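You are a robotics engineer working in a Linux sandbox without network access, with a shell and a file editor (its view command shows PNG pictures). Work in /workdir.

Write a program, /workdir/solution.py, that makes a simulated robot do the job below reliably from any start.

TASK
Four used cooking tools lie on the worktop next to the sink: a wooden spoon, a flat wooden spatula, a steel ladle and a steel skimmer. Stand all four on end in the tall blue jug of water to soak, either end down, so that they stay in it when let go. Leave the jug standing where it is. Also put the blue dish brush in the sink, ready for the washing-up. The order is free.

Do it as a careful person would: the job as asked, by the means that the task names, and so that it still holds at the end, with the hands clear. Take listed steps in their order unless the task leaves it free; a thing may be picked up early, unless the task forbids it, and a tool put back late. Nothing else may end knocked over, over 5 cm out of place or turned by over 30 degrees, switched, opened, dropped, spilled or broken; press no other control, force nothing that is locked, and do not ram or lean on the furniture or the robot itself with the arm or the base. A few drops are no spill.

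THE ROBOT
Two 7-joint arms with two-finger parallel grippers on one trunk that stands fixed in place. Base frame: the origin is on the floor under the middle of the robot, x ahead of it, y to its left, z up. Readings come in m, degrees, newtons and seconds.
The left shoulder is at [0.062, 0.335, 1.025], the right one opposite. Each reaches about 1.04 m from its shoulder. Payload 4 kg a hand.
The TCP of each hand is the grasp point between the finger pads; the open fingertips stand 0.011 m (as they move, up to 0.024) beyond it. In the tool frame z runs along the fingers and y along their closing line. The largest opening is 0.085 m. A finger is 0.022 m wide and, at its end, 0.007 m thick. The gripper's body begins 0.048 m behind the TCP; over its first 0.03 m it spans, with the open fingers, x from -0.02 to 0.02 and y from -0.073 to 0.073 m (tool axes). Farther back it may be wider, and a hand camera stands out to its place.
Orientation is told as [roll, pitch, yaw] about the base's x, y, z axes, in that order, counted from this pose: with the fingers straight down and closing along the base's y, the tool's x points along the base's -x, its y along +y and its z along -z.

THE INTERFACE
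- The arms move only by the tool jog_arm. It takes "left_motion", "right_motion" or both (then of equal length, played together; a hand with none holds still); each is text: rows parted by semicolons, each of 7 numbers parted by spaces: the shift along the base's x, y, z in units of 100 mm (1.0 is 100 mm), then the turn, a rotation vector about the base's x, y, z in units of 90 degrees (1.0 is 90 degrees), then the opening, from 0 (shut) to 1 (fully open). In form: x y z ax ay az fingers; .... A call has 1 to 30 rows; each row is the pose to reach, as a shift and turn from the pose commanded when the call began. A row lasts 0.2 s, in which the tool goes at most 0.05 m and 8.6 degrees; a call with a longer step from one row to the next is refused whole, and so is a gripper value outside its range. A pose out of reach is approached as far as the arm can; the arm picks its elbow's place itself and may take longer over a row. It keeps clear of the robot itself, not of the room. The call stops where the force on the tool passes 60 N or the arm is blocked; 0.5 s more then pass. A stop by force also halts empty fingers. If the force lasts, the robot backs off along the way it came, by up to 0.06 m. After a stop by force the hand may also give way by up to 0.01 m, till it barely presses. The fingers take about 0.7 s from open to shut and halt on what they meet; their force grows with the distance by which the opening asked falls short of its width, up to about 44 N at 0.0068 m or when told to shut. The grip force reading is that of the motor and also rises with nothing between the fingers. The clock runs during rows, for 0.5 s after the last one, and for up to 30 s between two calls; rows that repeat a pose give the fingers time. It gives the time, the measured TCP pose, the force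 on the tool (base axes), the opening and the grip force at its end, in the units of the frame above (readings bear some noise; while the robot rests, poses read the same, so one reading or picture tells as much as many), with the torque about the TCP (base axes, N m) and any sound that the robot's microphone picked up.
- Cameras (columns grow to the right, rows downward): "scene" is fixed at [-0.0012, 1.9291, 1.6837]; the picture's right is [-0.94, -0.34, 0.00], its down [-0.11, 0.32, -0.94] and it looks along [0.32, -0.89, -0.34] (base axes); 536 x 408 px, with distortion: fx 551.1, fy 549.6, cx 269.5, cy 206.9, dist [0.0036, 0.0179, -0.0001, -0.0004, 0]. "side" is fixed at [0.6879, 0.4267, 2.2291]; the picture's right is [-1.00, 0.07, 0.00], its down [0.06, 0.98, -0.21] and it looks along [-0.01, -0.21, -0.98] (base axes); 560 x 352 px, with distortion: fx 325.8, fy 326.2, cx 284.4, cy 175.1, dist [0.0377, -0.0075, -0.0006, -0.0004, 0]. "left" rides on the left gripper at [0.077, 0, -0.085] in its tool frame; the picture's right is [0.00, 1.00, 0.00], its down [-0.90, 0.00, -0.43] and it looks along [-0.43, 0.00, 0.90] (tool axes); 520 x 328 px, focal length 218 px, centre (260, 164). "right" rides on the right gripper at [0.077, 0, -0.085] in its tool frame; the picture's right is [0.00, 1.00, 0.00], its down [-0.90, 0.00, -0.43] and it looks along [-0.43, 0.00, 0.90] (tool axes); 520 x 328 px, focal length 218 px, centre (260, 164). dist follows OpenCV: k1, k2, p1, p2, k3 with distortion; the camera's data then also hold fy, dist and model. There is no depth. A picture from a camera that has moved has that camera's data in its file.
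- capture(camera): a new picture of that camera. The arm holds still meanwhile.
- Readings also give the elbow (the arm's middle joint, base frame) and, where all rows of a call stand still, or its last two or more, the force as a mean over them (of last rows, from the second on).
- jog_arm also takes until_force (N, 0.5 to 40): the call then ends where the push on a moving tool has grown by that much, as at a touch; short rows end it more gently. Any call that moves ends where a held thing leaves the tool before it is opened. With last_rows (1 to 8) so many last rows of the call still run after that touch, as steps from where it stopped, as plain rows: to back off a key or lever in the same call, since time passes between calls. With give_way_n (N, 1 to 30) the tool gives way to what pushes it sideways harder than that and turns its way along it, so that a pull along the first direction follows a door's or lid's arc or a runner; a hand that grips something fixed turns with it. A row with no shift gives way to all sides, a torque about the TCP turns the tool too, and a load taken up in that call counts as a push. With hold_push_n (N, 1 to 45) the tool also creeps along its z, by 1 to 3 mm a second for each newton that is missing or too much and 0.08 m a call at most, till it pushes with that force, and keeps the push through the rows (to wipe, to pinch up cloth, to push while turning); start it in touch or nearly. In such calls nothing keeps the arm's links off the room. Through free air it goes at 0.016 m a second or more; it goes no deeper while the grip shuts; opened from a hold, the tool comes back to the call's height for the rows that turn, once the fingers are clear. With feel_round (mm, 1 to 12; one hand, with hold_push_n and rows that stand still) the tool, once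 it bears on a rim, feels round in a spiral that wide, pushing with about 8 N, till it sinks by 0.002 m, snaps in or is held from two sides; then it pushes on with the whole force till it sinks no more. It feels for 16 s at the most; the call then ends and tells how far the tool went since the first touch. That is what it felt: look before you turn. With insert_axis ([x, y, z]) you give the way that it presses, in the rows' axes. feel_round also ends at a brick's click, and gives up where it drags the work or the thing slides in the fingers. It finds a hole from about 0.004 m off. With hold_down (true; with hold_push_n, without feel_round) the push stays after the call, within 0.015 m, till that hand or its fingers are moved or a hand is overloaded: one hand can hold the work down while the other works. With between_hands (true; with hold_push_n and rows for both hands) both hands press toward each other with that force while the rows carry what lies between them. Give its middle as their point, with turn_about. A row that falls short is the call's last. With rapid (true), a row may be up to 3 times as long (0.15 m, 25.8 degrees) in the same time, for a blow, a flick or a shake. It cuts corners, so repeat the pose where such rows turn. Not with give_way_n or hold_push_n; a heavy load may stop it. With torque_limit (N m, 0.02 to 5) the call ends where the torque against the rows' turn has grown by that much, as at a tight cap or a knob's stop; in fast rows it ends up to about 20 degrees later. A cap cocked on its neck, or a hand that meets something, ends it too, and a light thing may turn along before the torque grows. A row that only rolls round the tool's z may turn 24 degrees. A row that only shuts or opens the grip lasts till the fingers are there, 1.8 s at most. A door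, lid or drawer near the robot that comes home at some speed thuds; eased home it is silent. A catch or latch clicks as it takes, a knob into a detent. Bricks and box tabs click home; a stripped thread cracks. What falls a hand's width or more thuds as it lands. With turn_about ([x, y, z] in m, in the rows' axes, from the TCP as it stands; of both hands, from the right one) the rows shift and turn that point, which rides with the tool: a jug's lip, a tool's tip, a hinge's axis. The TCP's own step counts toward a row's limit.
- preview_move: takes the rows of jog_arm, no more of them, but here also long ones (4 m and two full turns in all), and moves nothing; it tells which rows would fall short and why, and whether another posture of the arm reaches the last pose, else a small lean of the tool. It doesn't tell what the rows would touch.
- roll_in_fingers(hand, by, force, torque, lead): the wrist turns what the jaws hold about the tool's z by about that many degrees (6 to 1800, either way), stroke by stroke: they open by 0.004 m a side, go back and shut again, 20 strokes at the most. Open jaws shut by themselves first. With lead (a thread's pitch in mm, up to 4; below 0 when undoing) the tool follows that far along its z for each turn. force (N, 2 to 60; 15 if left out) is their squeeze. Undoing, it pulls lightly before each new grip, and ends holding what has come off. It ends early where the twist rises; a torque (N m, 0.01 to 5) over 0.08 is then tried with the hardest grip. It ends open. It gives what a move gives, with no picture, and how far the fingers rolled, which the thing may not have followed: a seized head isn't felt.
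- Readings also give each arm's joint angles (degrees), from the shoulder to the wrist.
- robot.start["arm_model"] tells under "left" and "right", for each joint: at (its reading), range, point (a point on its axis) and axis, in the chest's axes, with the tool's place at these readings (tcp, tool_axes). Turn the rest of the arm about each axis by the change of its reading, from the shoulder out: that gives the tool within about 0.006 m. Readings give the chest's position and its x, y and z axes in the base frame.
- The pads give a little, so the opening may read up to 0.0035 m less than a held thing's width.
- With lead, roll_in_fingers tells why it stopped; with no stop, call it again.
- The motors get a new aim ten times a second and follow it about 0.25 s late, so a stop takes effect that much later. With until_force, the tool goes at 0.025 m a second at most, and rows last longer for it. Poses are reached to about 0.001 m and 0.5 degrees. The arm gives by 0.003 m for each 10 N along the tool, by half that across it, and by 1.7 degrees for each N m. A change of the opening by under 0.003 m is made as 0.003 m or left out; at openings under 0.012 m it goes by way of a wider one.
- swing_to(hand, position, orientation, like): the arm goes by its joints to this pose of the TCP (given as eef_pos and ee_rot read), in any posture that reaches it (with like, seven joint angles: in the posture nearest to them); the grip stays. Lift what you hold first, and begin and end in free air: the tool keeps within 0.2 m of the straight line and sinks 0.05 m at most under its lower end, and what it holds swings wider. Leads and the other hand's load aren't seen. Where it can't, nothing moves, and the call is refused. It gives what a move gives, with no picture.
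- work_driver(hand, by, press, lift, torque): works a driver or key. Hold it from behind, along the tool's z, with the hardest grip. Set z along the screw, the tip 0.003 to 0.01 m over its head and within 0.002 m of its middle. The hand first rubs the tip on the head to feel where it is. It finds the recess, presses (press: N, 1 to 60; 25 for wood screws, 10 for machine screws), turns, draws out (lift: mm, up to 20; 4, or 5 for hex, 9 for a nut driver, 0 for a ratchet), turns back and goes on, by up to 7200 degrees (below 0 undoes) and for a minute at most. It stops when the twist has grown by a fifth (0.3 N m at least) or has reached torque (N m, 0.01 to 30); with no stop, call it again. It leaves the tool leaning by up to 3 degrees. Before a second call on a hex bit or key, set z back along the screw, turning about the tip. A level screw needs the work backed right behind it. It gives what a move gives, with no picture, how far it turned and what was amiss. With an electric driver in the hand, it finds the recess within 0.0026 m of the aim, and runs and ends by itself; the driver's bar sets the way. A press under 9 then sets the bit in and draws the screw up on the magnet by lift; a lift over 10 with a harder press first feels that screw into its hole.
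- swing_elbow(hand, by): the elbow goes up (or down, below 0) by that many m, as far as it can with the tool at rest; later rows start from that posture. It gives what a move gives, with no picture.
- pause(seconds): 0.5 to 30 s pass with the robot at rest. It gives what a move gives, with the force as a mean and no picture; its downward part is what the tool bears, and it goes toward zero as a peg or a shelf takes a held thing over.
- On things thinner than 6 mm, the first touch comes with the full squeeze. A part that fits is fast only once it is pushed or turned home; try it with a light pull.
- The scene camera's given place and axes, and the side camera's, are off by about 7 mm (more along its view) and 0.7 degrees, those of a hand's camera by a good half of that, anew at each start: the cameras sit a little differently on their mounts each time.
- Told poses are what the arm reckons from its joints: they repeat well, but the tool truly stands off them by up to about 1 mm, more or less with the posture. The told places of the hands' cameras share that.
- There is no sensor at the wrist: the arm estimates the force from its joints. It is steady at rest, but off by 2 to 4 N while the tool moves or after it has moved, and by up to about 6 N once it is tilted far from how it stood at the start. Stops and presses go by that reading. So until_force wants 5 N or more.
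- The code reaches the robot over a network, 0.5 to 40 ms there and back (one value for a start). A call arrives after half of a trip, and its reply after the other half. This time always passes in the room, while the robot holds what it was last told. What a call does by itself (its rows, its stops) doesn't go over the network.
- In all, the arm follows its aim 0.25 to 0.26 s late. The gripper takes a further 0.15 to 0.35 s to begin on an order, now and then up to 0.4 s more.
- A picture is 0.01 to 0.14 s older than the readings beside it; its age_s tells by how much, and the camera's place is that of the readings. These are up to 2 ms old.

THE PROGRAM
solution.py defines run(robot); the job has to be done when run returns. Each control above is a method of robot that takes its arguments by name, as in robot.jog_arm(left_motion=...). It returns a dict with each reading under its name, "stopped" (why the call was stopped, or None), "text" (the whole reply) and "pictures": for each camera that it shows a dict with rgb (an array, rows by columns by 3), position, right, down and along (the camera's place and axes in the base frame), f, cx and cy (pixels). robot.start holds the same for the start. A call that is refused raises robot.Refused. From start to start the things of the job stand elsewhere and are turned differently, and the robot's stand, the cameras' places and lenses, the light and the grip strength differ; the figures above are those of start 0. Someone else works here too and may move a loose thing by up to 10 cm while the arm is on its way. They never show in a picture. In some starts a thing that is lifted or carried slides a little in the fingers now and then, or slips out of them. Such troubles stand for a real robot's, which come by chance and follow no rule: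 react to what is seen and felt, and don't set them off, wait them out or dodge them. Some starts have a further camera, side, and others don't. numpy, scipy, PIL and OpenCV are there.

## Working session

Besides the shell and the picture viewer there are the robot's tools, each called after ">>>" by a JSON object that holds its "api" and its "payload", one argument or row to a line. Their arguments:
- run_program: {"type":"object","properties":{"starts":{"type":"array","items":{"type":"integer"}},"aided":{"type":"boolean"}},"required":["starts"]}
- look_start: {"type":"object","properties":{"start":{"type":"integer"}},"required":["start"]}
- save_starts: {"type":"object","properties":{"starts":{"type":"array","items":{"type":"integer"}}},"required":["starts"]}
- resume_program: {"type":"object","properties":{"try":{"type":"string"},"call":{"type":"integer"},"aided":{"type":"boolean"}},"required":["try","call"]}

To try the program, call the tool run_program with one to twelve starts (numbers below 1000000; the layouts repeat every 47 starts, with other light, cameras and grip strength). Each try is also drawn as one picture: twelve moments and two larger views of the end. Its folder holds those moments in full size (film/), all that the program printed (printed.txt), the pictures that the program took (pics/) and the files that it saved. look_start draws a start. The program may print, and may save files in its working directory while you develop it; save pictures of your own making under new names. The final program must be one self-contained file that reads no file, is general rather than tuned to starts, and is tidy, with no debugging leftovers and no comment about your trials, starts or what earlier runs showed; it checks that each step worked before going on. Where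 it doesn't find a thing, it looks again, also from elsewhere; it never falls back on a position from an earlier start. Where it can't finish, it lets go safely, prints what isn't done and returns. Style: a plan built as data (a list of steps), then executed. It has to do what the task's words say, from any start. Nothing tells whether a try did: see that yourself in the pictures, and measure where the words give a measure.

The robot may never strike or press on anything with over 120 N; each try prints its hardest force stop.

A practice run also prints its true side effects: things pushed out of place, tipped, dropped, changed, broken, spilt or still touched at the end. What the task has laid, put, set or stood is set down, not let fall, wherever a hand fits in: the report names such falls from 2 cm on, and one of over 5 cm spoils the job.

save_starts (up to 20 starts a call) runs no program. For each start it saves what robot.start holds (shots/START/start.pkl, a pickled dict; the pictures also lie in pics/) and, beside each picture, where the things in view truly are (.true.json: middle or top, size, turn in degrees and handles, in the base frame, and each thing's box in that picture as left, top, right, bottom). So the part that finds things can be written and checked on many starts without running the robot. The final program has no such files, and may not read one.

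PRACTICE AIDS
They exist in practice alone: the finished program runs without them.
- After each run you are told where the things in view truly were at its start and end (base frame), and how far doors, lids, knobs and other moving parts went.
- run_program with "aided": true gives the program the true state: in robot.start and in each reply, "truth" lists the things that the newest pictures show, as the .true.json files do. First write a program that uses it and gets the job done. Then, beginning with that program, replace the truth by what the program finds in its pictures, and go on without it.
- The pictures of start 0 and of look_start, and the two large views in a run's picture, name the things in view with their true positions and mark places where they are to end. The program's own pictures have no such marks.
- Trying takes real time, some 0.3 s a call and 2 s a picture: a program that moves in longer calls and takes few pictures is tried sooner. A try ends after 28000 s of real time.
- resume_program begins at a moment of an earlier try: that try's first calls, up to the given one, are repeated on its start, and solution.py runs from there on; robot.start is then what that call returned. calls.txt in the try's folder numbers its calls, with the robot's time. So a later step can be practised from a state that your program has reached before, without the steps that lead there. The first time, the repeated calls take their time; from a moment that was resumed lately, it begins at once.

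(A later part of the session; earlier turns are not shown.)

View /workdir/pics/m_scene.png

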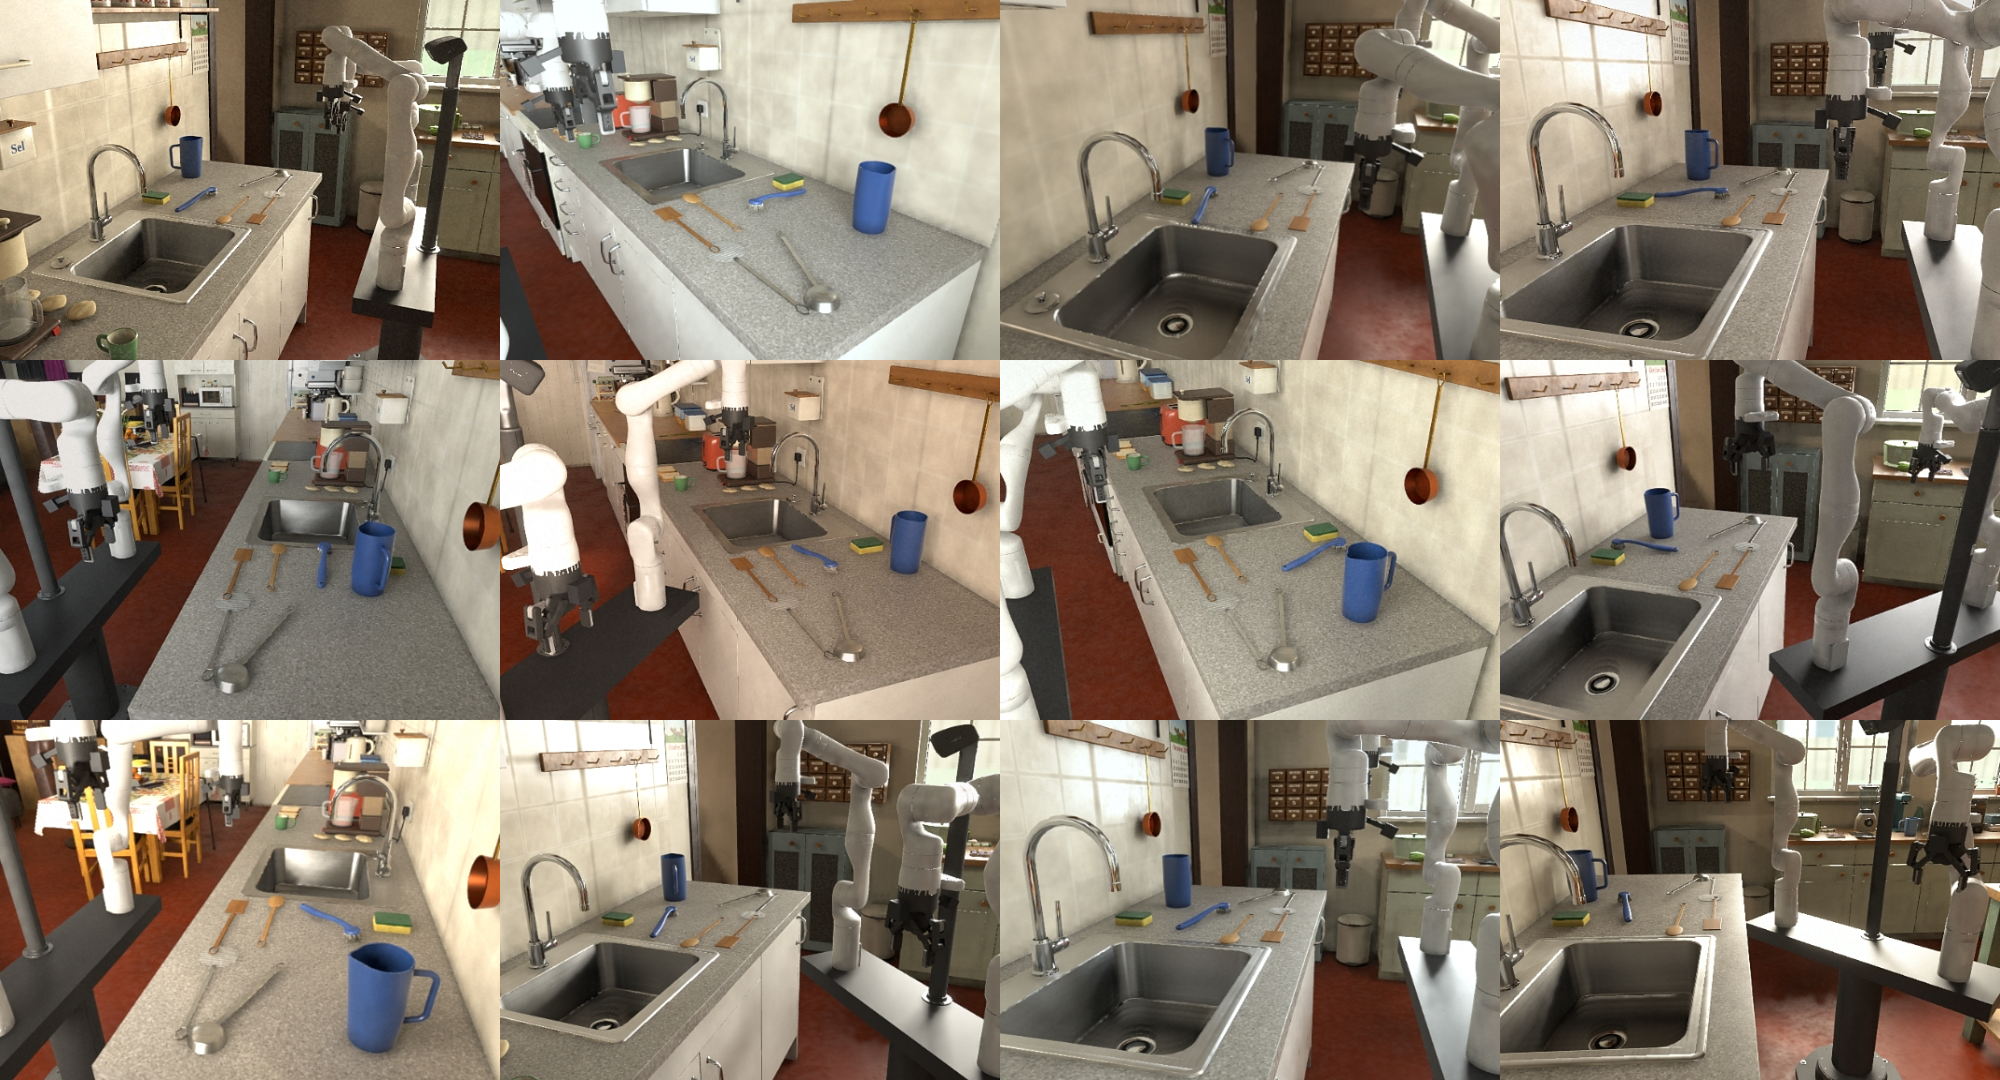

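View /workdir/pics/m_side.png

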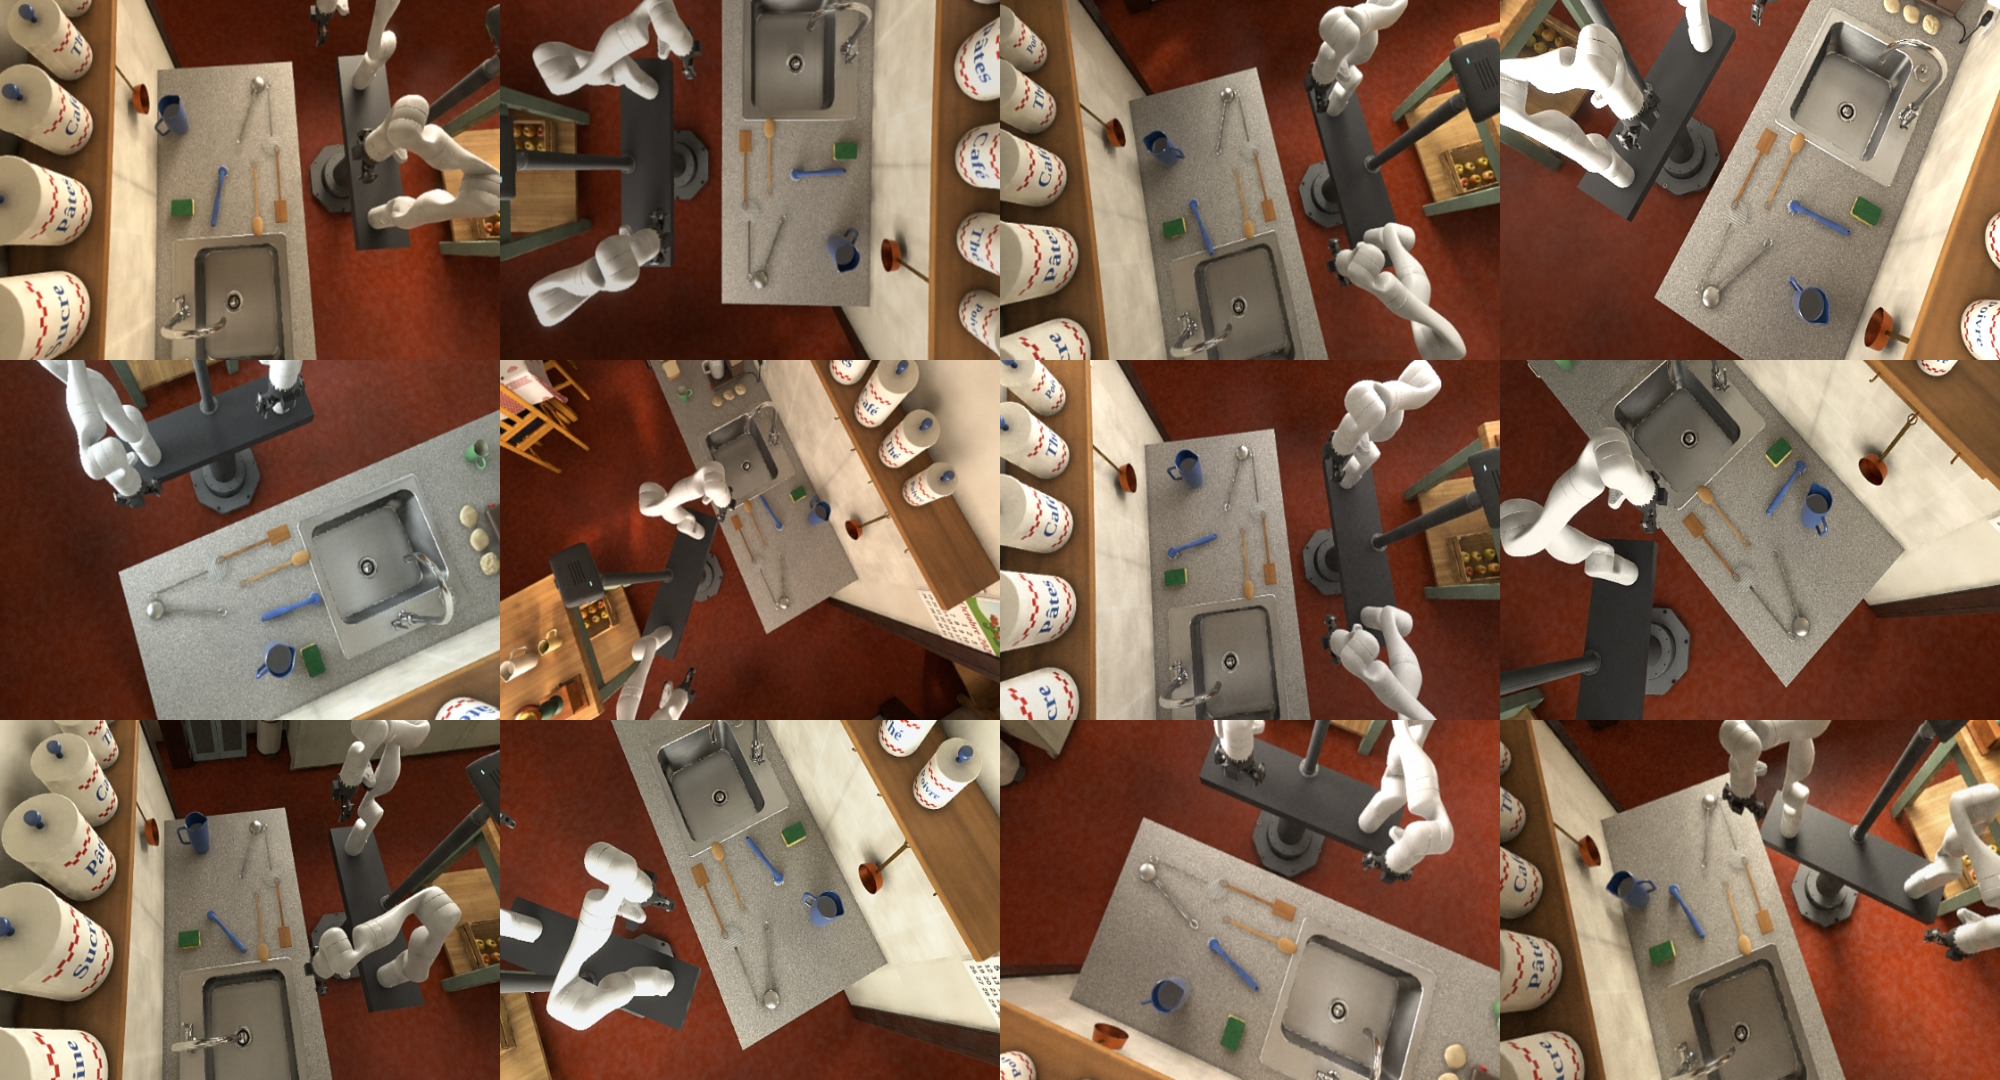

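```bash
cd /workdir; mkdir -p dev; cat > dev/base.py <<'E'
import numpy as np, pickle, time
from scipy.spatial.transform import Rotation as Rot
R0 = np.diag([-1.0, 1.0, -1.0])
def rpy2R(r): return Rot.from_euler('xyz', r, degrees=True).as_matrix() @ R0
def pose(rd, h): return np.array(rd[h+'_eef_pos']), rpy2R(rd[h+'_ee_rot'])
class Bot:
    def __init__(s, robot):
        s.r = robot; s.rd = robot.start; s.open = {'left':1.0,'right':1.0}; s.n=0
    def go(s, h, p=None, R=None, o=None, step=0.04, ang=7, **kw):
        p0, Ra = pose(s.rd, h)
        p = p0 if p is None else np.array(p, float); R = Ra if R is None else R
        if o is not None: s.open[h] = o
        while True:
            d = p - p0; w = Rot.from_matrix(R @ Ra.T).as_rotvec()
            n = int(max(1, np.ceil(np.linalg.norm(d)/step), np.ceil(np.degrees(np.linalg.norm(w))/ang)))
            m = min(n, 30)
            rows = '; '.join(' '.join('%.4f' % v for v in [*(d*k/n*10), *(w*k/n/(np.pi/2)), s.open[h]]) for k in range(1, m+1))
            s.rd = s.r.jog_arm(**{h+'_motion': rows}, **kw)
            if m == n or s.rd['stopped']: break
            p0, Ra = pose(s.rd, h)
        pp, RR = pose(s.rd, h)
        print(h, 'to', np.round(p,3), 'err', np.round(pp-p,4), 'ang', round(np.degrees(Rot.from_matrix(R@RR.T).magnitude()),1), s.rd['stopped'], s.rd[h+'_joint angles'], 'F', s.rd[h+'_wrist_force'], 'w', s.rd[h+'_gripper_width'], s.rd[h+'_grasp_force'], 't', s.rd['t'], list(s.rd.get('pictures',{})))
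        return s.rd
    def cap(s, c, name=None):
        r = s.r.capture(camera=c)
        s.n += 1
        pickle.dump(r, open('cap_%s.pkl' % (name or s.n), 'wb'))
        return r
E
cat dev/base.py > solution.py; cat >> solution.py <<'E'
def run(robot):
    b = Bot(robot)
    T = {t['name']: t for t in robot.start['truth']['things']} if isinstance(robot.start['truth'], dict) else {t['name']: t for t in robot.start['truth']}
    print(T.keys())
    b.go('right', [0.5,-0.2,1.3], rpy2R([0,-15,0]))
    print(b.rd['text'])
    r=b.cap('right','survey'); print(r['text']); print(r.keys())
    b.go('right', o=0.0)
    b.go('right')
    b.cap('right','survey_closed')
    b.go('right', o=1.0)
    for n,(x,y) in dict(steel=(0.62,-0.33),wood=(0.61,0.0)).items():
        b.go('right', [x+0.02,y,1.06], rpy2R([0,0,0]))
        b.cap('right',n)
    for n,(x,y) in dict(sk_head=(0.577,-0.19),sk_end=(0.62,-0.44),ladle_end=(0.71,-0.25)).items():
        b.go('right', [x+0.02,y,0.97], rpy2R([0,0,0]))
        b.cap('right',n)
    b.go('right', [0.75,-0.3,1.25], rpy2R([0,-40,0]))
    b.cap('right','jug1')
    b.go('right', [0.9,-0.32,1.2], rpy2R([0,-60,0]))
    b.cap('right','jug2')
    b.go('right', [0.75,-0.3,1.25], rpy2R([0,-110,0]))
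    b.cap('right','wall')
    b.go('left', [0.65,0.44,1.15], rpy2R([0,-15,0]))
    b.cap('left','sink')
    b.go('right', [0.6,-0.1,1.2], rpy2R([0,-90,0]))
    b.go('left', [0.5,0.2,1.3], rpy2R([-45,0,0]))
    b.cap('left','grip')
    print(robot.preview_move(right_motion='5 0 0 0 0 0 1'))
E
```

```text
(no output)
```

>>> {"api": "run_program", "payload": {
  "starts": [1],
  "aided": true
}}

```text
start 1: the program ran to its end; ended at 32 s after 28 calls; force stops 0; side effects: none; picture: runs/003_start1/film.png
truly, at the start (base frame, m): wooden spoon middle [0.667, 0.028, 0.904], turned 0.0 degrees; enamel jug middle [0.981, -0.296, 0.995], turned 57.0 degrees; wooden spatula middle [0.557, -0.027, 0.904], turned 0.0 degrees; ladle middle [0.675, -0.349, 0.913], turned 158.0 degrees; skimmer middle [0.577, -0.308, 0.902], turned 0.0 degrees; dish brush middle [0.882, -0.035, 0.92], turned -176.0 degrees; sink bowl inside top [0.767, 0.44, 0.73], turned -90.0 degrees
truly, at the end (base frame, m): wooden spoon middle [0.667, 0.028, 0.904], turned 0.0 degrees; enamel jug middle [0.981, -0.296, 0.995], turned 57.0 degrees; wooden spatula middle [0.557, -0.027, 0.904], turned 0.0 degrees; ladle middle [0.675, -0.349, 0.913], turned 158.0 degrees; skimmer middle [0.577, -0.308, 0.902], turned 0.0 degrees; dish brush middle [0.882, -0.035, 0.92], turned -176.0 degrees; sink bowl inside top [0.767, 0.44, 0.73], turned -90.0 degrees; tap spout middle [0.924, 0.44, 1.172], turned to 0.0 degrees (shut 0.0, open 60.0)
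truly, parts that move: tap spout turns from 0 (shut) to 60 (open) degrees: 0 at the start, 0 to 0 on the way, 0 at the end; tap lever turns from 0 (shut) to 40 (open) degrees: -0 at the start, -0 to -0 on the way, -0 at the end
12.3, 30.3, -36.3, 46.6, 28.2, 68.6, 164.9] F [-0.2, -0.7, -1.9] w 0.0851 0.1 t 20.1 []
right to [ 0.9  -0.32  1.2 ] err [0.001  0.0016 0.002 ] ang 0.2 None [-11.2, 40.8, -29.8, 51.5, 37.7, 33.3, 158.3] F [-2.2, -0.1, 0.0] w 0.0851 0.0 t 22.4 []
right to [ 0.75 -0.3   1.25] err [ 0.      0.0006 -0.0014] ang 0.1 None [43.8, 41.4, 60.2, 114.1, -4.8, -69.2, 145.9] F [-3.5, 0.3, -0.5] w 0.0851 0.1 t 26.2 []
left to [0.65 0.44 1.15] err [-0.0004  0.0003 -0.0007] ang 0.2 None [-170.3, -39.5, -113.5, 47.1, -46.9, 97.5, -146.3] F [0.0, 1.8, -3.6] w 0.0851 0.0 t 28.6 []
right to [ 0.6 -0.1  1.2] err [-0.001   0.0005 -0.0002] ang 0.1 None [101.9, 37.2, 85.1, 123.5, -30.0, -29.4, 168.5] F [-3.1, -0.8, -0.5] w 0.0851 0.0 t 30.5 []
left to [0.5 0.2 1.3] err [ 0.0656  0.1052 -0.0678] ang 21.2 None [-175.2, -30.4, -130.1, 43.3, -53.8, 117.4, -162.5] F [0.5, 0.1, -1.1] w 0.0851 0.0 t 32.2 []
{'stopped': None, 'text': 'right hand would fall short: row 1 (row 1: joint 4 at its end (1 is at the shoulder); short by 0.054 m and 0.0 degrees; no clear posture reaches the last pose from here)', 'right hand would fall short': 'row 1 (row 1: joint 4 at its end (1 is at the shoulder); short by 0.054 m and 0.0 degrees; no clear posture reaches the last pose from here)', 'truth': [{'name': 'wooden spoon', 'centre': [0.667, 0.028, 0.904], 'size': [0.05, 0.01, 0.31], 'yaw': 0.0, 'tilt': 91, 'foot_top_z': [0.897, 0.911]}, {'name': 'enamel jug', 'centre': [0.981, -0.296, 0.995], 'size': [0.149, 0.098, 0.19], 'yaw': 57.0, 'tilt': 0, 'foot_top_z': [0.9, 1.09], 'handles': [[1.017,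 -0.241, 1.01]]}, {'name': 'wooden spatula', 'centre': [0.557, -0.027, 0.904], 'size': [0.056, 0.004, 0.32], 'yaw': 0.0, 'tilt': 89, 'foot_top_z': [0.9, 0.907]}, {'name': 'ladle', 'centre': [0.675, -0.349, 0.913], 'size': [0.076, 0.026, 0.318], 'yaw': 158.0, 'tilt': 90, 'foot_top_z': [0.9, 0.926]}, {'name': 'skimmer', 'centre': [0.577, -0.308, 0.902], 'size': [0.096, 0.004, 0.338], 'yaw': 0.0, 'tilt': 90, 'foot_top_z': [0.9, 0.904]}, {'name': 'dish brush', 'centre': [0.882, -0.035, 0.92], 'size': [0.25, 0.05, 0.039], 'yaw': -176.0, 'tilt': 0, 'foot_top_z': [0.9, 0.939], 'handles': [[0.947, -0.03, 0.913]]}, {'name': 'sink bowl inside', 'top': [0.767, 0.44, 0.73], 'size': [0.436, 0.346], 'yaw': -90.0}, {'name': 'tap spout', 'centre': [0.924, 0.44, 1.172], 'handles': [[0.812, 0.44, 1.136]], 'moves': 'turns', 'axis': [0.0, 0.0, 1.0], 'pivot': [1.002, 0.44, 0.992], 'now': 0.0, 'shut_open': [0.0, 60.0]}], 'pictures': {}}
```

```bash
cd /workdir; ls runs/003_start1 runs/003_start1/*/; cat runs/003_start1/printed.txt | cut -c1-400; cat runs/003_start1/calls.txt | cut -c1-150 | head -8
cat > dev/mont.py <<'E'
import sys, cv2, numpy as np, pickle
def load(f):
    if f.endswith('.pkl'):
        r=pickle.load(open(f,'rb')); return list(r['pictures'].values())[0]['rgb'][...,::-1].copy()
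    return cv2.imread(f)
out,cols,sc=sys.argv[1],int(sys.argv[2]),float(sys.argv[3])
ims=[load(f) for f in sys.argv[4:]]
h=max(i.shape[0] for i in ims); w=max(i.shape[1] for i in ims)
L=[]
for f,i in zip(sys.argv[4:],ims):
    c=np.zeros((h,w,3),np.uint8); c[:i.shape[0],:i.shape[1]]=i
    c=cv2.resize(c,None,fx=sc,fy=sc,interpolation=cv2.INTER_CUBIC if sc>1 else cv2.INTER_AREA)
    cv2.putText(c,f.split('/')[-1][:40],(3,12),0,0.4,(0,255,255),1); L.append(c)
while len(L)%cols: L.append(np.zeros_like(L[0]))
cv2.imwrite(out,np.vstack([np.hstack(L[r:r+cols]) for r in range(0,len(L),cols)]))
E
```

```text
runs/003_start1:
calls.txt
cap_grip.pkl
cap_jug1.pkl
cap_jug2.pkl
cap_ladle_end.pkl
cap_sink.pkl
cap_sk_end.pkl
cap_sk_head.pkl
cap_steel.pkl
cap_survey.pkl
cap_survey_closed.pkl
cap_wall.pkl
cap_wood.pkl
film
film.png
pics
printed.txt
solution.py

runs/003_start1/film/:
00_0s.png
01_6s.png
02_6s.png
03_13s.png
04_13s.png
05_18s.png
06_18s.png
07_26s.png
08_26s.png
09_32s.png
10_32s.png
11_32s.png

runs/003_start1/pics/:
000_left.json
000_left.png
000_right.json
000_right.png
000_scene.json
000_scene.png
000_side.json
000_side.png
002_right.json
002_right.png
005_right.json
005_right.png
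009_right.json
009_right.png
011_right.json
011_right.png
014_right.json
014_right.png
016_right.json
016_right.png
019_right.json
019_right.png
021_right.json
021_right.png
023_right.json
023_right.png
026_right.json
026_right.png
028_left.json
028_left.png
032_left.json
032_left.png
dict_keys(['wooden spoon', 'enamel jug', 'wooden spatula', 'ladle', 'skimmer', 'dish brush', 'sink bowl inside'])
right to [ 0.5 -0.2  1.3] err [ 0.0004 -0.0005 -0.0004] ang 0.2 None [18.6, 16.6, -2.1, 40.6, 6.3, 108.8, 162.4] F [-1.0, -0.6, -0.2] w 0.0851 0.2 t 1.6 []
t: 1.6
left_eef_pos: [0.3742, 0.3349, 1.1293]
left_ee_rot: [0.1, -0.2, 0.0]
left_wrist_force: [0.6, 0.2, -0.1]
left_wrist_torque: [-0.06, 0.07, -0.06]
left_gripper_width: 0.0851
left_grasp_force: 0.0
left_joint angles: [-106.4, -15.0, -82.8, 89.9, -14.9, 91.8, -156.7]
left_elbow: [0.082, 0.217, 1.43]
right_eef_pos: [0.5004, -0.2005, 1.2996]
right_ee_rot: [-0.2, -14.9, 0.1]
right_wrist_force: [-1.0, -0.6, -0.2]
right_wrist_torque: [-0.12, -0.12, 0.03]
right_gripper_width: 0.0851
right_grasp_force: 0.2
right_joint angles: [18.6, 16.6, -2.1, 40.6, 6.3, 108.8, 162.4]
right_elbow: [0.1752, -0.297, 1.428]
right joints allow a turn about the tool's z of: [350.0, -10.0]
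chest position: [-0.0003, 0.0002, 1.0247]
chest axes: [[1.0, 0.0, 0.0001], [0.0, 1.0, 0.0], [-0.0001, 0.0, 1.0]]
taken
dict_keys(['stopped', 'text', 'taken', 'truth', 'pictures'])
right to [ 0.5 -0.2  1.3] err [0.     0.0002 0.0009] ang 0.1 None [18.6, 16.6, -2.1, 40.5, 6.3, 108.9, 162.3] F [-0.7, -0.3, -0.3] w 0.0 32.2 t 3.3 []
right to [ 0.5 -0.2  1.3] err [0. 0. 0.] ang 0.0 None [18.6, 16.6, -2.1, 40.5, 6.3, 108.9, 162.3] F [-0.7, -0.3, -0.2] w 0.0 31.6 t 4.0 []
right to [ 0.5 -0.2  1.3] err [0. 0. 0.] ang 0.0 None [18.6, 16.6, -2.1, 40.5, 6.3, 108.9, 162.3] F [-0.7, -0.3, -0.2] w 0.0851 0.1 t 5.8 []
right to [ 0.64 -0.33  1.06] err [-0.0007  0.      0.0002] ang 0.4 None [-6.0, 39.9, -14.3, 47.4, 8.7, 93.4, 175.4] F [-0.3, -0.5, 1.7] w 0.0851 0.1 t 7.9 []
right to [0.63 0.   1.06] err [ 0.0007 -0.0212 -0.001 ] ang 0.2 None [28.2, 61.5, -12.4, 2.0, 12.3, 116.7, 151.3] F [0.5, -1.1, 0.2] w 0.0851 0.0 t 10.5 []
right to [ 0.597 -0.19   0.97 ] err [-0.0006 -0.0003 -0.0002] ang 0.4 None [6.5, 37.5, -15.0, 68.6, 9.1, 74.7, 159.2] F [-0.2, -0.5, 0.6] w 0.0851 0.0 t 12.7 []
right to [ 0.64 -0.44  0.97] err [0.0009 0.0019 0.0004] ang 0.2 None [-25.8, 46.8, -36.7, 57.4, 26.2, 83.1, 175.4] F [-0.2, -1.1, 0.3] w 0.0851 0.2 t 15.4 []
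right to [ 0.73 -0.25  0.97] err [-0.0006 -0.0029  0.0006] ang 0.2 None [1.4, 61.9, -32.2, 21.7, 28.6, 99.5, 167.2] F [-0.7, 0.3, 0.7] w 0.0851 0.0 t 17.9 []
right to [ 0.75 -0.3   1.25] err [-0.0005 -0.0004 -0.0021] ang 0.3 None [-12.3, 30.3, -36.3, 46.6, 28.2, 68.6, 164.9] F [-0.2, -0.7, -1.9] w 0.0851 0.1 t 20.1 []
right to [ 0.9  -0.32  1.2 ] err [0.001  0.0016 0.002 ] ang 0.2 None [-11.2, 40.8, -29.8, 51.5, 37.7, 33.3, 158.3] F [-2.2, -0.1, 0.0] w 0.0851 0.0 t 22.4 []
right to [ 0.75 -0.3   1.25] err [ 0.      0.0006 -0.0014] ang 0.1 None [43.8, 41.4, 60.2, 114.1, -4.8, -69.2, 145.9] F [-3.5, 0.3, -0.5] w 0.0851 0.1 t 26.2 []
left to [0.65 0.44 1.15] err [-0.0004  0.0003 -0.0007] ang 0.2 None [-170.3, -39.5, -113.5, 47.1, -46.9, 97.5, -146.3] F [0.0, 1.8, -3.6] w 0.0851 0.0 t 28.6 []
right to [ 0.6 -0.1  1.2] err [-0.001   0.0005 -0.0002] ang 0.1 None [101.9, 37.2, 85.1, 123.5, -30.0, -29.4, 168.5] F [-3.1, -0.8, -0.5] w 0.0851 0.0 t 30.5 []
left to [0.5 0.2 1.3] err [ 0.0656  0.1052 -0.0678] ang 21.2 None [-175.2, -30.4, -130.1, 43.3, -53.8, 117.4, -162.5] F [0.5, 0.1, -1.1] w 0.0851 0.0 t 32.2 []
{'stopped': None, 'text': 'right hand would fall short: row 1 (row 1: joint 4 at its end (1 is at the shoulder); short by 0.054 m and 0.0 degrees; no clear posture reaches the last pose from here)', 'right hand would fall short': 'row 1 (row 1: joint 4 at its end (1 is at the shoulder); short by 0.054 m and 0.0 degrees; no clear posture reaches the last pose from here)', 'truth': [{'name': 'wooden
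1 1.6 s jog_arm
2 1.6 s capture
3 3.3 s jog_arm
4 4.0 s jog_arm
5 4.0 s capture
6 5.8 s jog_arm
7 7.9 s jog_arm
8 7.9 s capture
```

```bash
cd /workdir; R=runs/003_start1; python3 dev/mont.py pics/m.png 3 1.25 $R/cap_{survey,survey_closed,steel,wood,sk_head,sk_end,ladle_end,jug1,jug2,wall,sink,grip}.pkl
```

```text
(no output)
```

View /workdir/pics/m.png

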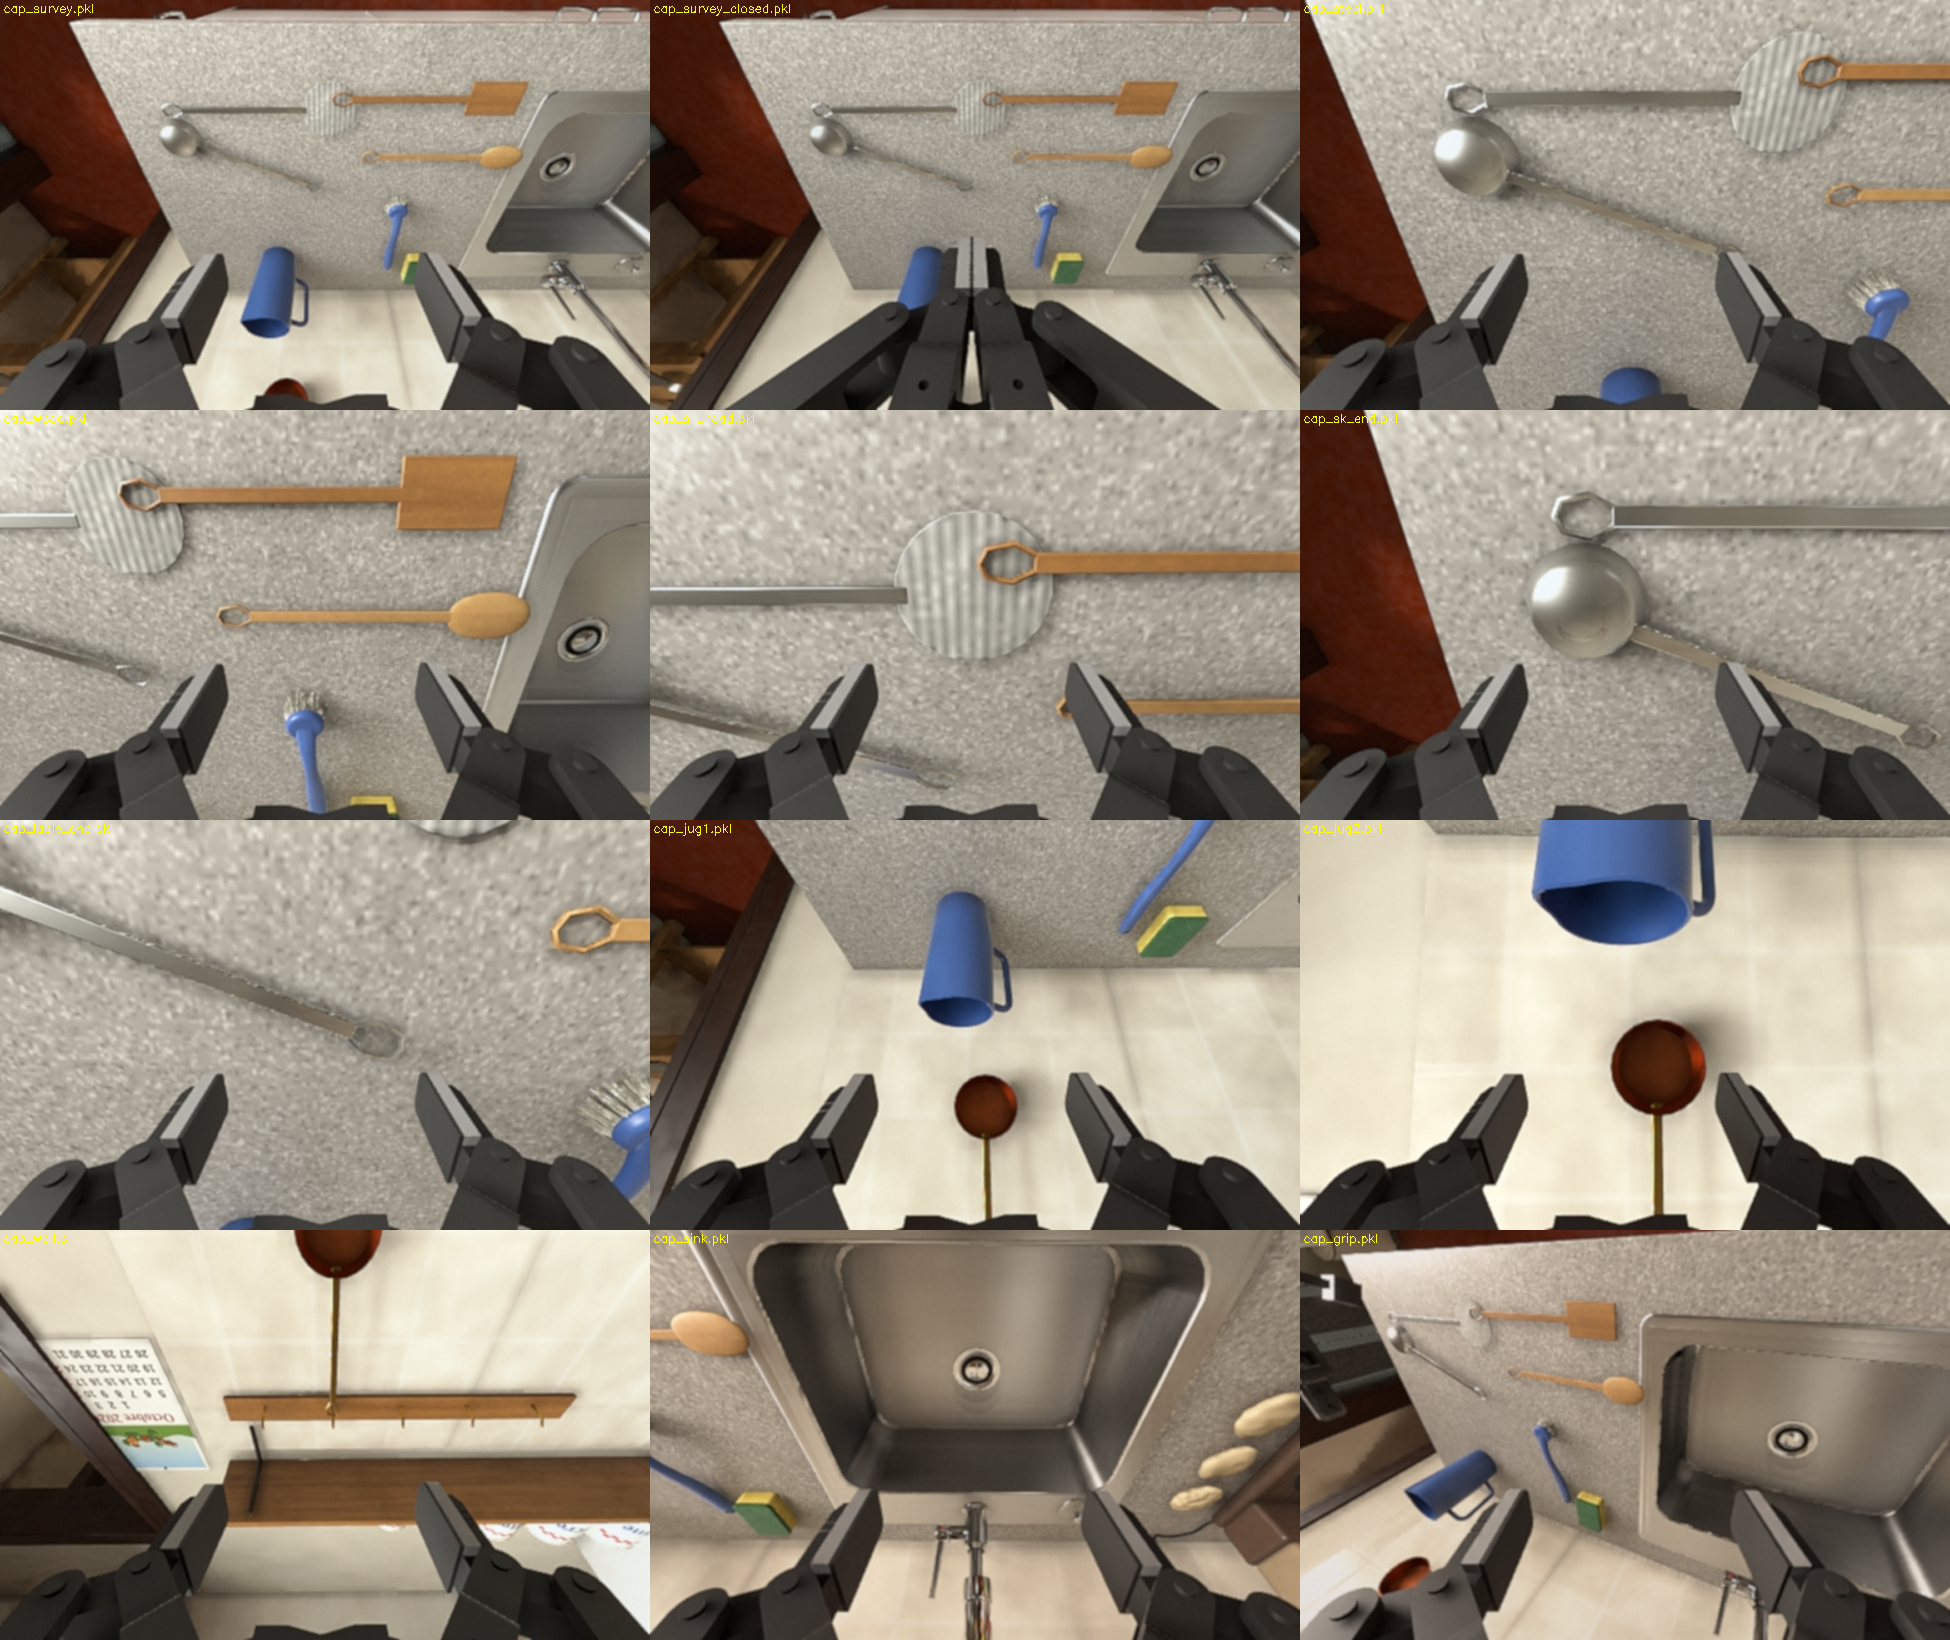

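```bash
cd /workdir; cat > dev/vis.py <<'E'
import numpy as np, cv2, pickle
def cap(f):
    r=pickle.load(open(f,'rb')); return list(r['pictures'].values())[0]
def project(c,P):
    d=np.asarray(P,float)-c['position']; z=d@c['along']; x=d@c['right']/z; y=d@c['down']/z
    if 'dist' in c:
        k1,k2,p1,p2,k3=c['dist']; r2=x*x+y*y; g=1+k1*r2+k2*r2**2+k3*r2**3
        x,y=x*g+2*p1*x*y+p2*(r2+2*x*x), y*g+p1*(r2+2*y*y)+2*p2*x*y
    return np.stack([c['cx']+c['f']*x, c['cy']+c.get('fy',c['f'])*y],-1)
def ray(c,u,v):
    d=c['along']+c['right']*(u-c['cx'])/c['f']+c['down']*(v-c['cy'])/c.get('fy',c['f']); return d/np.linalg.norm(d)
def tri(obs):
    A=np.zeros((3,3));b=np.zeros(3)
    for c,u,v in obs:
        d=ray(c,u,v); M=np.eye(3)-np.outer(d,d); A+=M; b+=M@c['position']
    return np.linalg.solve(A,b)
def ortho(c,o,a,b,na,nb,res):
    I,J=np.meshgrid(np.arange(na),np.arange(nb))
    P=np.asarray(o)+I[...,None]*res*np.asarray(a)+J[...,None]*res*np.asarray(b)
    uv=project(c,P).astype(np.float32)-0.5
    return cv2.remap(c['rgb'],uv[...,0],uv[...,1],cv2.INTER_CUBIC)
E
python3 - <<'E'
import sys; sys.path.insert(0,'/workdir/dev')
from vis import *
R='/workdir/runs/003_start1/'
L=[]
res=0.00025
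for nm,c,yaw,z in [('wood',(0.557,-0.027),90,0.905),('wood',(0.667,0.028),90,0.905),('steel',(0.577,-0.308),90,0.903),('sk_head',(0.577,-0.308),90,0.903),('steel',(0.675,-0.349),248,0.902),('sk_end',(0.675,-0.349),248,0.902),('ladle_end',(0.675,-0.349),248,0.902)]:
    a=np.array([np.cos(np.radians(yaw)),np.sin(np.radians(yaw)),0]); b=np.array([a[1],-a[0],0])
    hw=0.055 if nm!='wood' else 0.035
    o=np.array([*c,z])-0.19*a-hw*b
    im=ortho(cap(R+f'cap_{nm}.pkl'),o,a,b,1520,int(2*hw/res),res)[...,::-1].copy()
    for k in range(-18,19):
        x=int((0.19+k*0.01)/res); cv2.line(im,(x,0),(x,14 if k%5 else 30),(0,0,255),1)
        if k%5==0: cv2.putText(im,str(k*10),(x+2,40),0,0.5,(0,0,255),1)
    for k in range(-5,6):
        y=int((hw+k*0.01)/res); cv2.line(im,(0,y),(20 if k else 50,y),(0,0,255),1)
    L.append(im)
im=np.vstack(L); cv2.imwrite('/workdir/pics/m.png',cv2.resize(im,None,fx=0.7,fy=0.7,interpolation=cv2.INTER_AREA))
E
```

```text
(no output)
```

View /workdir/pics/m.png

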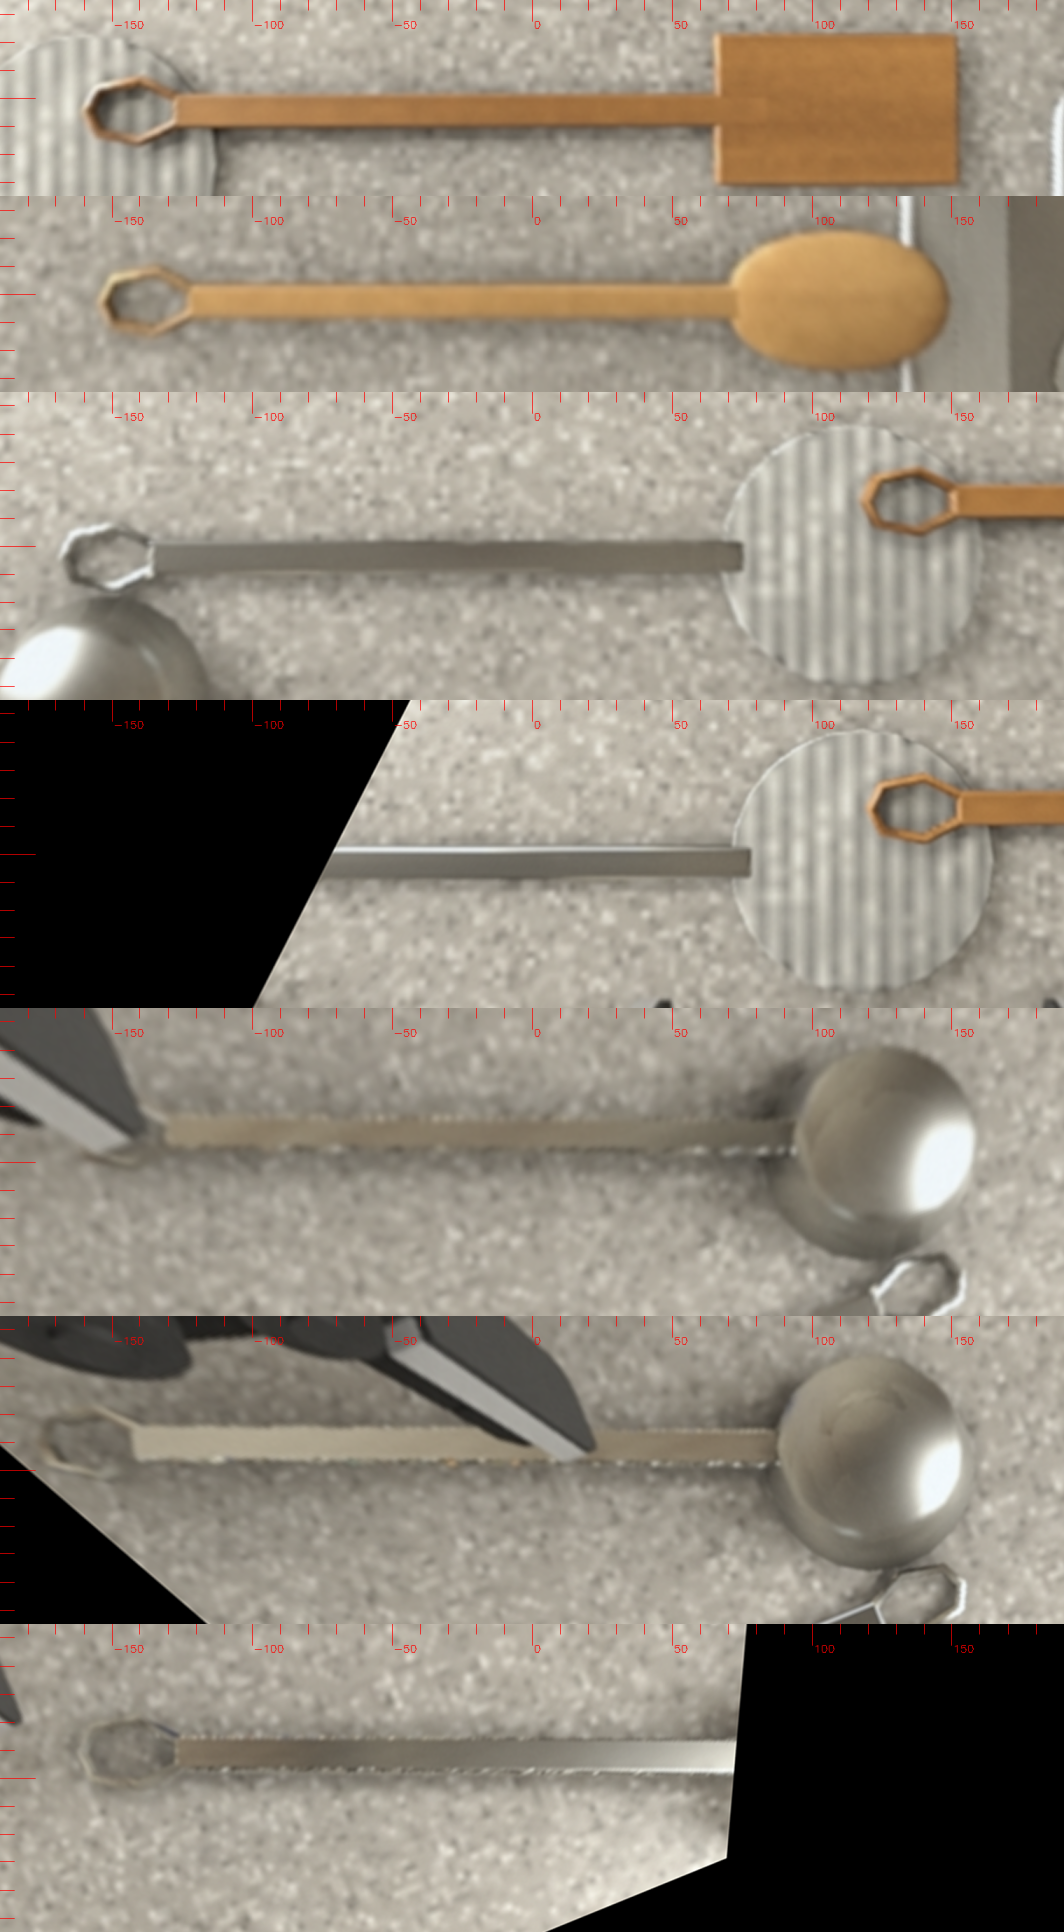

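```bash
cd /workdir; python3 - <<'E'
import sys; sys.path.insert(0,'/workdir/dev')
from vis import *
from scipy.spatial.transform import Rotation as Rot
np.set_printoptions(precision=4,suppress=True)
R='/workdir/runs/003_start1/'
c=lambda n:cap(R+f'cap_{n}.pkl')
def px(col,row,x,y): return ((x-650*col)/1.25,(y-410*row)/1.25)
def hit(cam,uv,ax,val):
    d=ray(cam,*uv); return cam['position']+d*(val-cam['position'][ax])/d[ax]
print('copper',tri([(c('jug1'),*px(1,2,986,1106)),(c('jug2'),*px(2,2,1658,1067))]))
print('wall foot',hit(c('jug1'),px(1,2,1100,968),2,0.9),'corner',hit(c('jug1'),px(1,2,853,968),2,0.9))
print('front corner',hit(c('survey'),px(0,0,70,22),2,0.9),hit(c('survey'),px(0,0,500,22),2,0.9))
W=1.1
for n,p in dict(rail1=(224,1397),rail2=(576,1396),rail3=(226,1420),shelf1=(228,1461),shelf2=(640,1457)).items(): print(n,hit(c('wall'),px(0,3,*p),0,W))
z=hit(c('wall'),px(0,3,228,1461),0,W)[2]; print('shelf front',hit(c('wall'),px(0,3,300,1524),2,z))
print('ladle loop',tri([(c('ladle_end'),*px(0,2,378,1040)),(c('sk_end'),*px(2,1,1918,736)),(c('wood'),*px(0,1,131,673))]))
print('ladle neck',tri([(c('steel'),*px(2,0,1510,177)),(c('sk_end'),*px(2,1,1637,633))]))
print('spoon loop',tri([(c('wood'),*px(0,1,235,616)),(c('steel'),*px(2,0,1843,195)),(c('ladle_end'),*px(0,2,585,928))]))
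s=pickle.load(open('shots/1/start.pkl','rb'))
for h in ('left','right'):
    m=s['arm_model'][h]; P=np.array(m['point']); A=np.array(m['axis']); A/=np.linalg.norm(A,axis=1)[:,None]
    Rr=np.eye(3); t=np.zeros(3)
    for i in range(7):
        print(h,i+1,Rr@P[i]+t,Rr@A[i])
        Q=Rot.from_rotvec(-A[i]*np.radians(m['at'][i])).as_matrix()
        t=t+Rr@(P[i]-Q@P[i]); Rr=Rr@Q
    print('tcp',Rr@np.array(m['tcp'])+t, (Rr@np.array(m['tool_axes']).T).T)
# jug overlay
ims=[]
jc=np.array([0.981,-0.296])-0.025*np.array([np.cos(np.radians(57)),np.sin(np.radians(57))])
for n in ('jug1','jug2','survey'):
    cam=c(n); im=cv2.resize(cam['rgb'][...,::-1],None,fx=4,fy=4,interpolation=cv2.INTER_CUBIC)
    a=np.linspace(0,2*np.pi,40)
    for r,z in ((0.049,1.09),(0.043,0.9)):
        for u,v in project(cam,np.c_[jc[0]+r*np.cos(a),jc[1]+r*np.sin(a),a*0+z])*4: cv2.circle(im,(int(u),int(v)),2,(0,0,255),-1)
    u,v=(project(cam,[*jc,1.02])*4).astype(int); v=min(max(v,330),im.shape[0]-330)
    ims.append(im[v-330:v+330,u-330:u+330])
cv2.imwrite('pics/m.png',cv2.resize(np.hstack(ims),None,fx=.7,fy=.7,interpolation=cv2.INTER_AREA))
E
```

```text
copper [ 1.0831 -0.2832  1.2002]
wall foot [ 1.131  -0.0245  0.9   ] corner [ 1.1274 -0.5676  0.9   ]
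front corner [ 0.4585 -0.5631  0.9   ] [0.457  0.0461 0.9   ]
rail1 [ 1.1    -0.4858  1.4556]
rail2 [1.1    0.1638 1.4563]
rail3 [ 1.1    -0.4972  1.5129]
shelf1 [ 1.1    -0.5264  1.642 ]
shelf2 [1.1    0.427  1.6329]
shelf front [ 0.9434 -0.3486  1.642 ]
ladle loop [ 0.7304 -0.2226  0.9131]
ladle neck [ 0.6448 -0.4311  0.9134]
spoon loop [ 0.6705 -0.1116  0.8984]
left 1 [ 0.06    0.33   -0.1284] [ 0.  0. -1.]
left 2 [0.06   0.3354 0.    ] [0.0001 1.     0.    ]
left 3 [0.06   0.3418 0.2104] [ 0. -0.  1.]
left 4 [0.06   0.3354 0.4208] [ 0.  1. -0.]
left 5 [0.0601 0.3291 0.6293] [ 0.0001 -0.      1.    ]
left 6 [0.06   0.3289 0.7352] [-0.  1.  0.]
left 7 [0.0601 0.3287 0.9027] [ 0. -0.  1.]
tcp [0.0602 0.3286 1.0447] [[-1.     -0.0001  0.    ]
 [ 0.0001 -1.     -0.0001]
 [ 0.     -0.      1.    ]]
right 1 [ 0.06   -0.33   -0.1284] [0. 0. 1.]
right 2 [ 0.06   -0.3354 -0.    ] [0.0001 1.     0.    ]
right 3 [ 0.0599 -0.3418  0.2103] [ 0.0001  0.     -1.    ]
right 4 [ 0.06   -0.3353  0.4208] [ 0.  1. -0.]
right 5 [ 0.06   -0.329   0.6292] [ 0.0001 -0.     -1.    ]
right 6 [ 0.06   -0.3288  0.7351] [-0.0001  1.      0.    ]
right 7 [ 0.0599 -0.3286  0.9025] [ 0.0001  0.     -1.    ]
tcp [ 0.06   -0.3286  1.0446] [[-1.     -0.0001 -0.0001]
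 [ 0.0001 -1.     -0.    ]
 [-0.0001 -0.      1.    ]]
```

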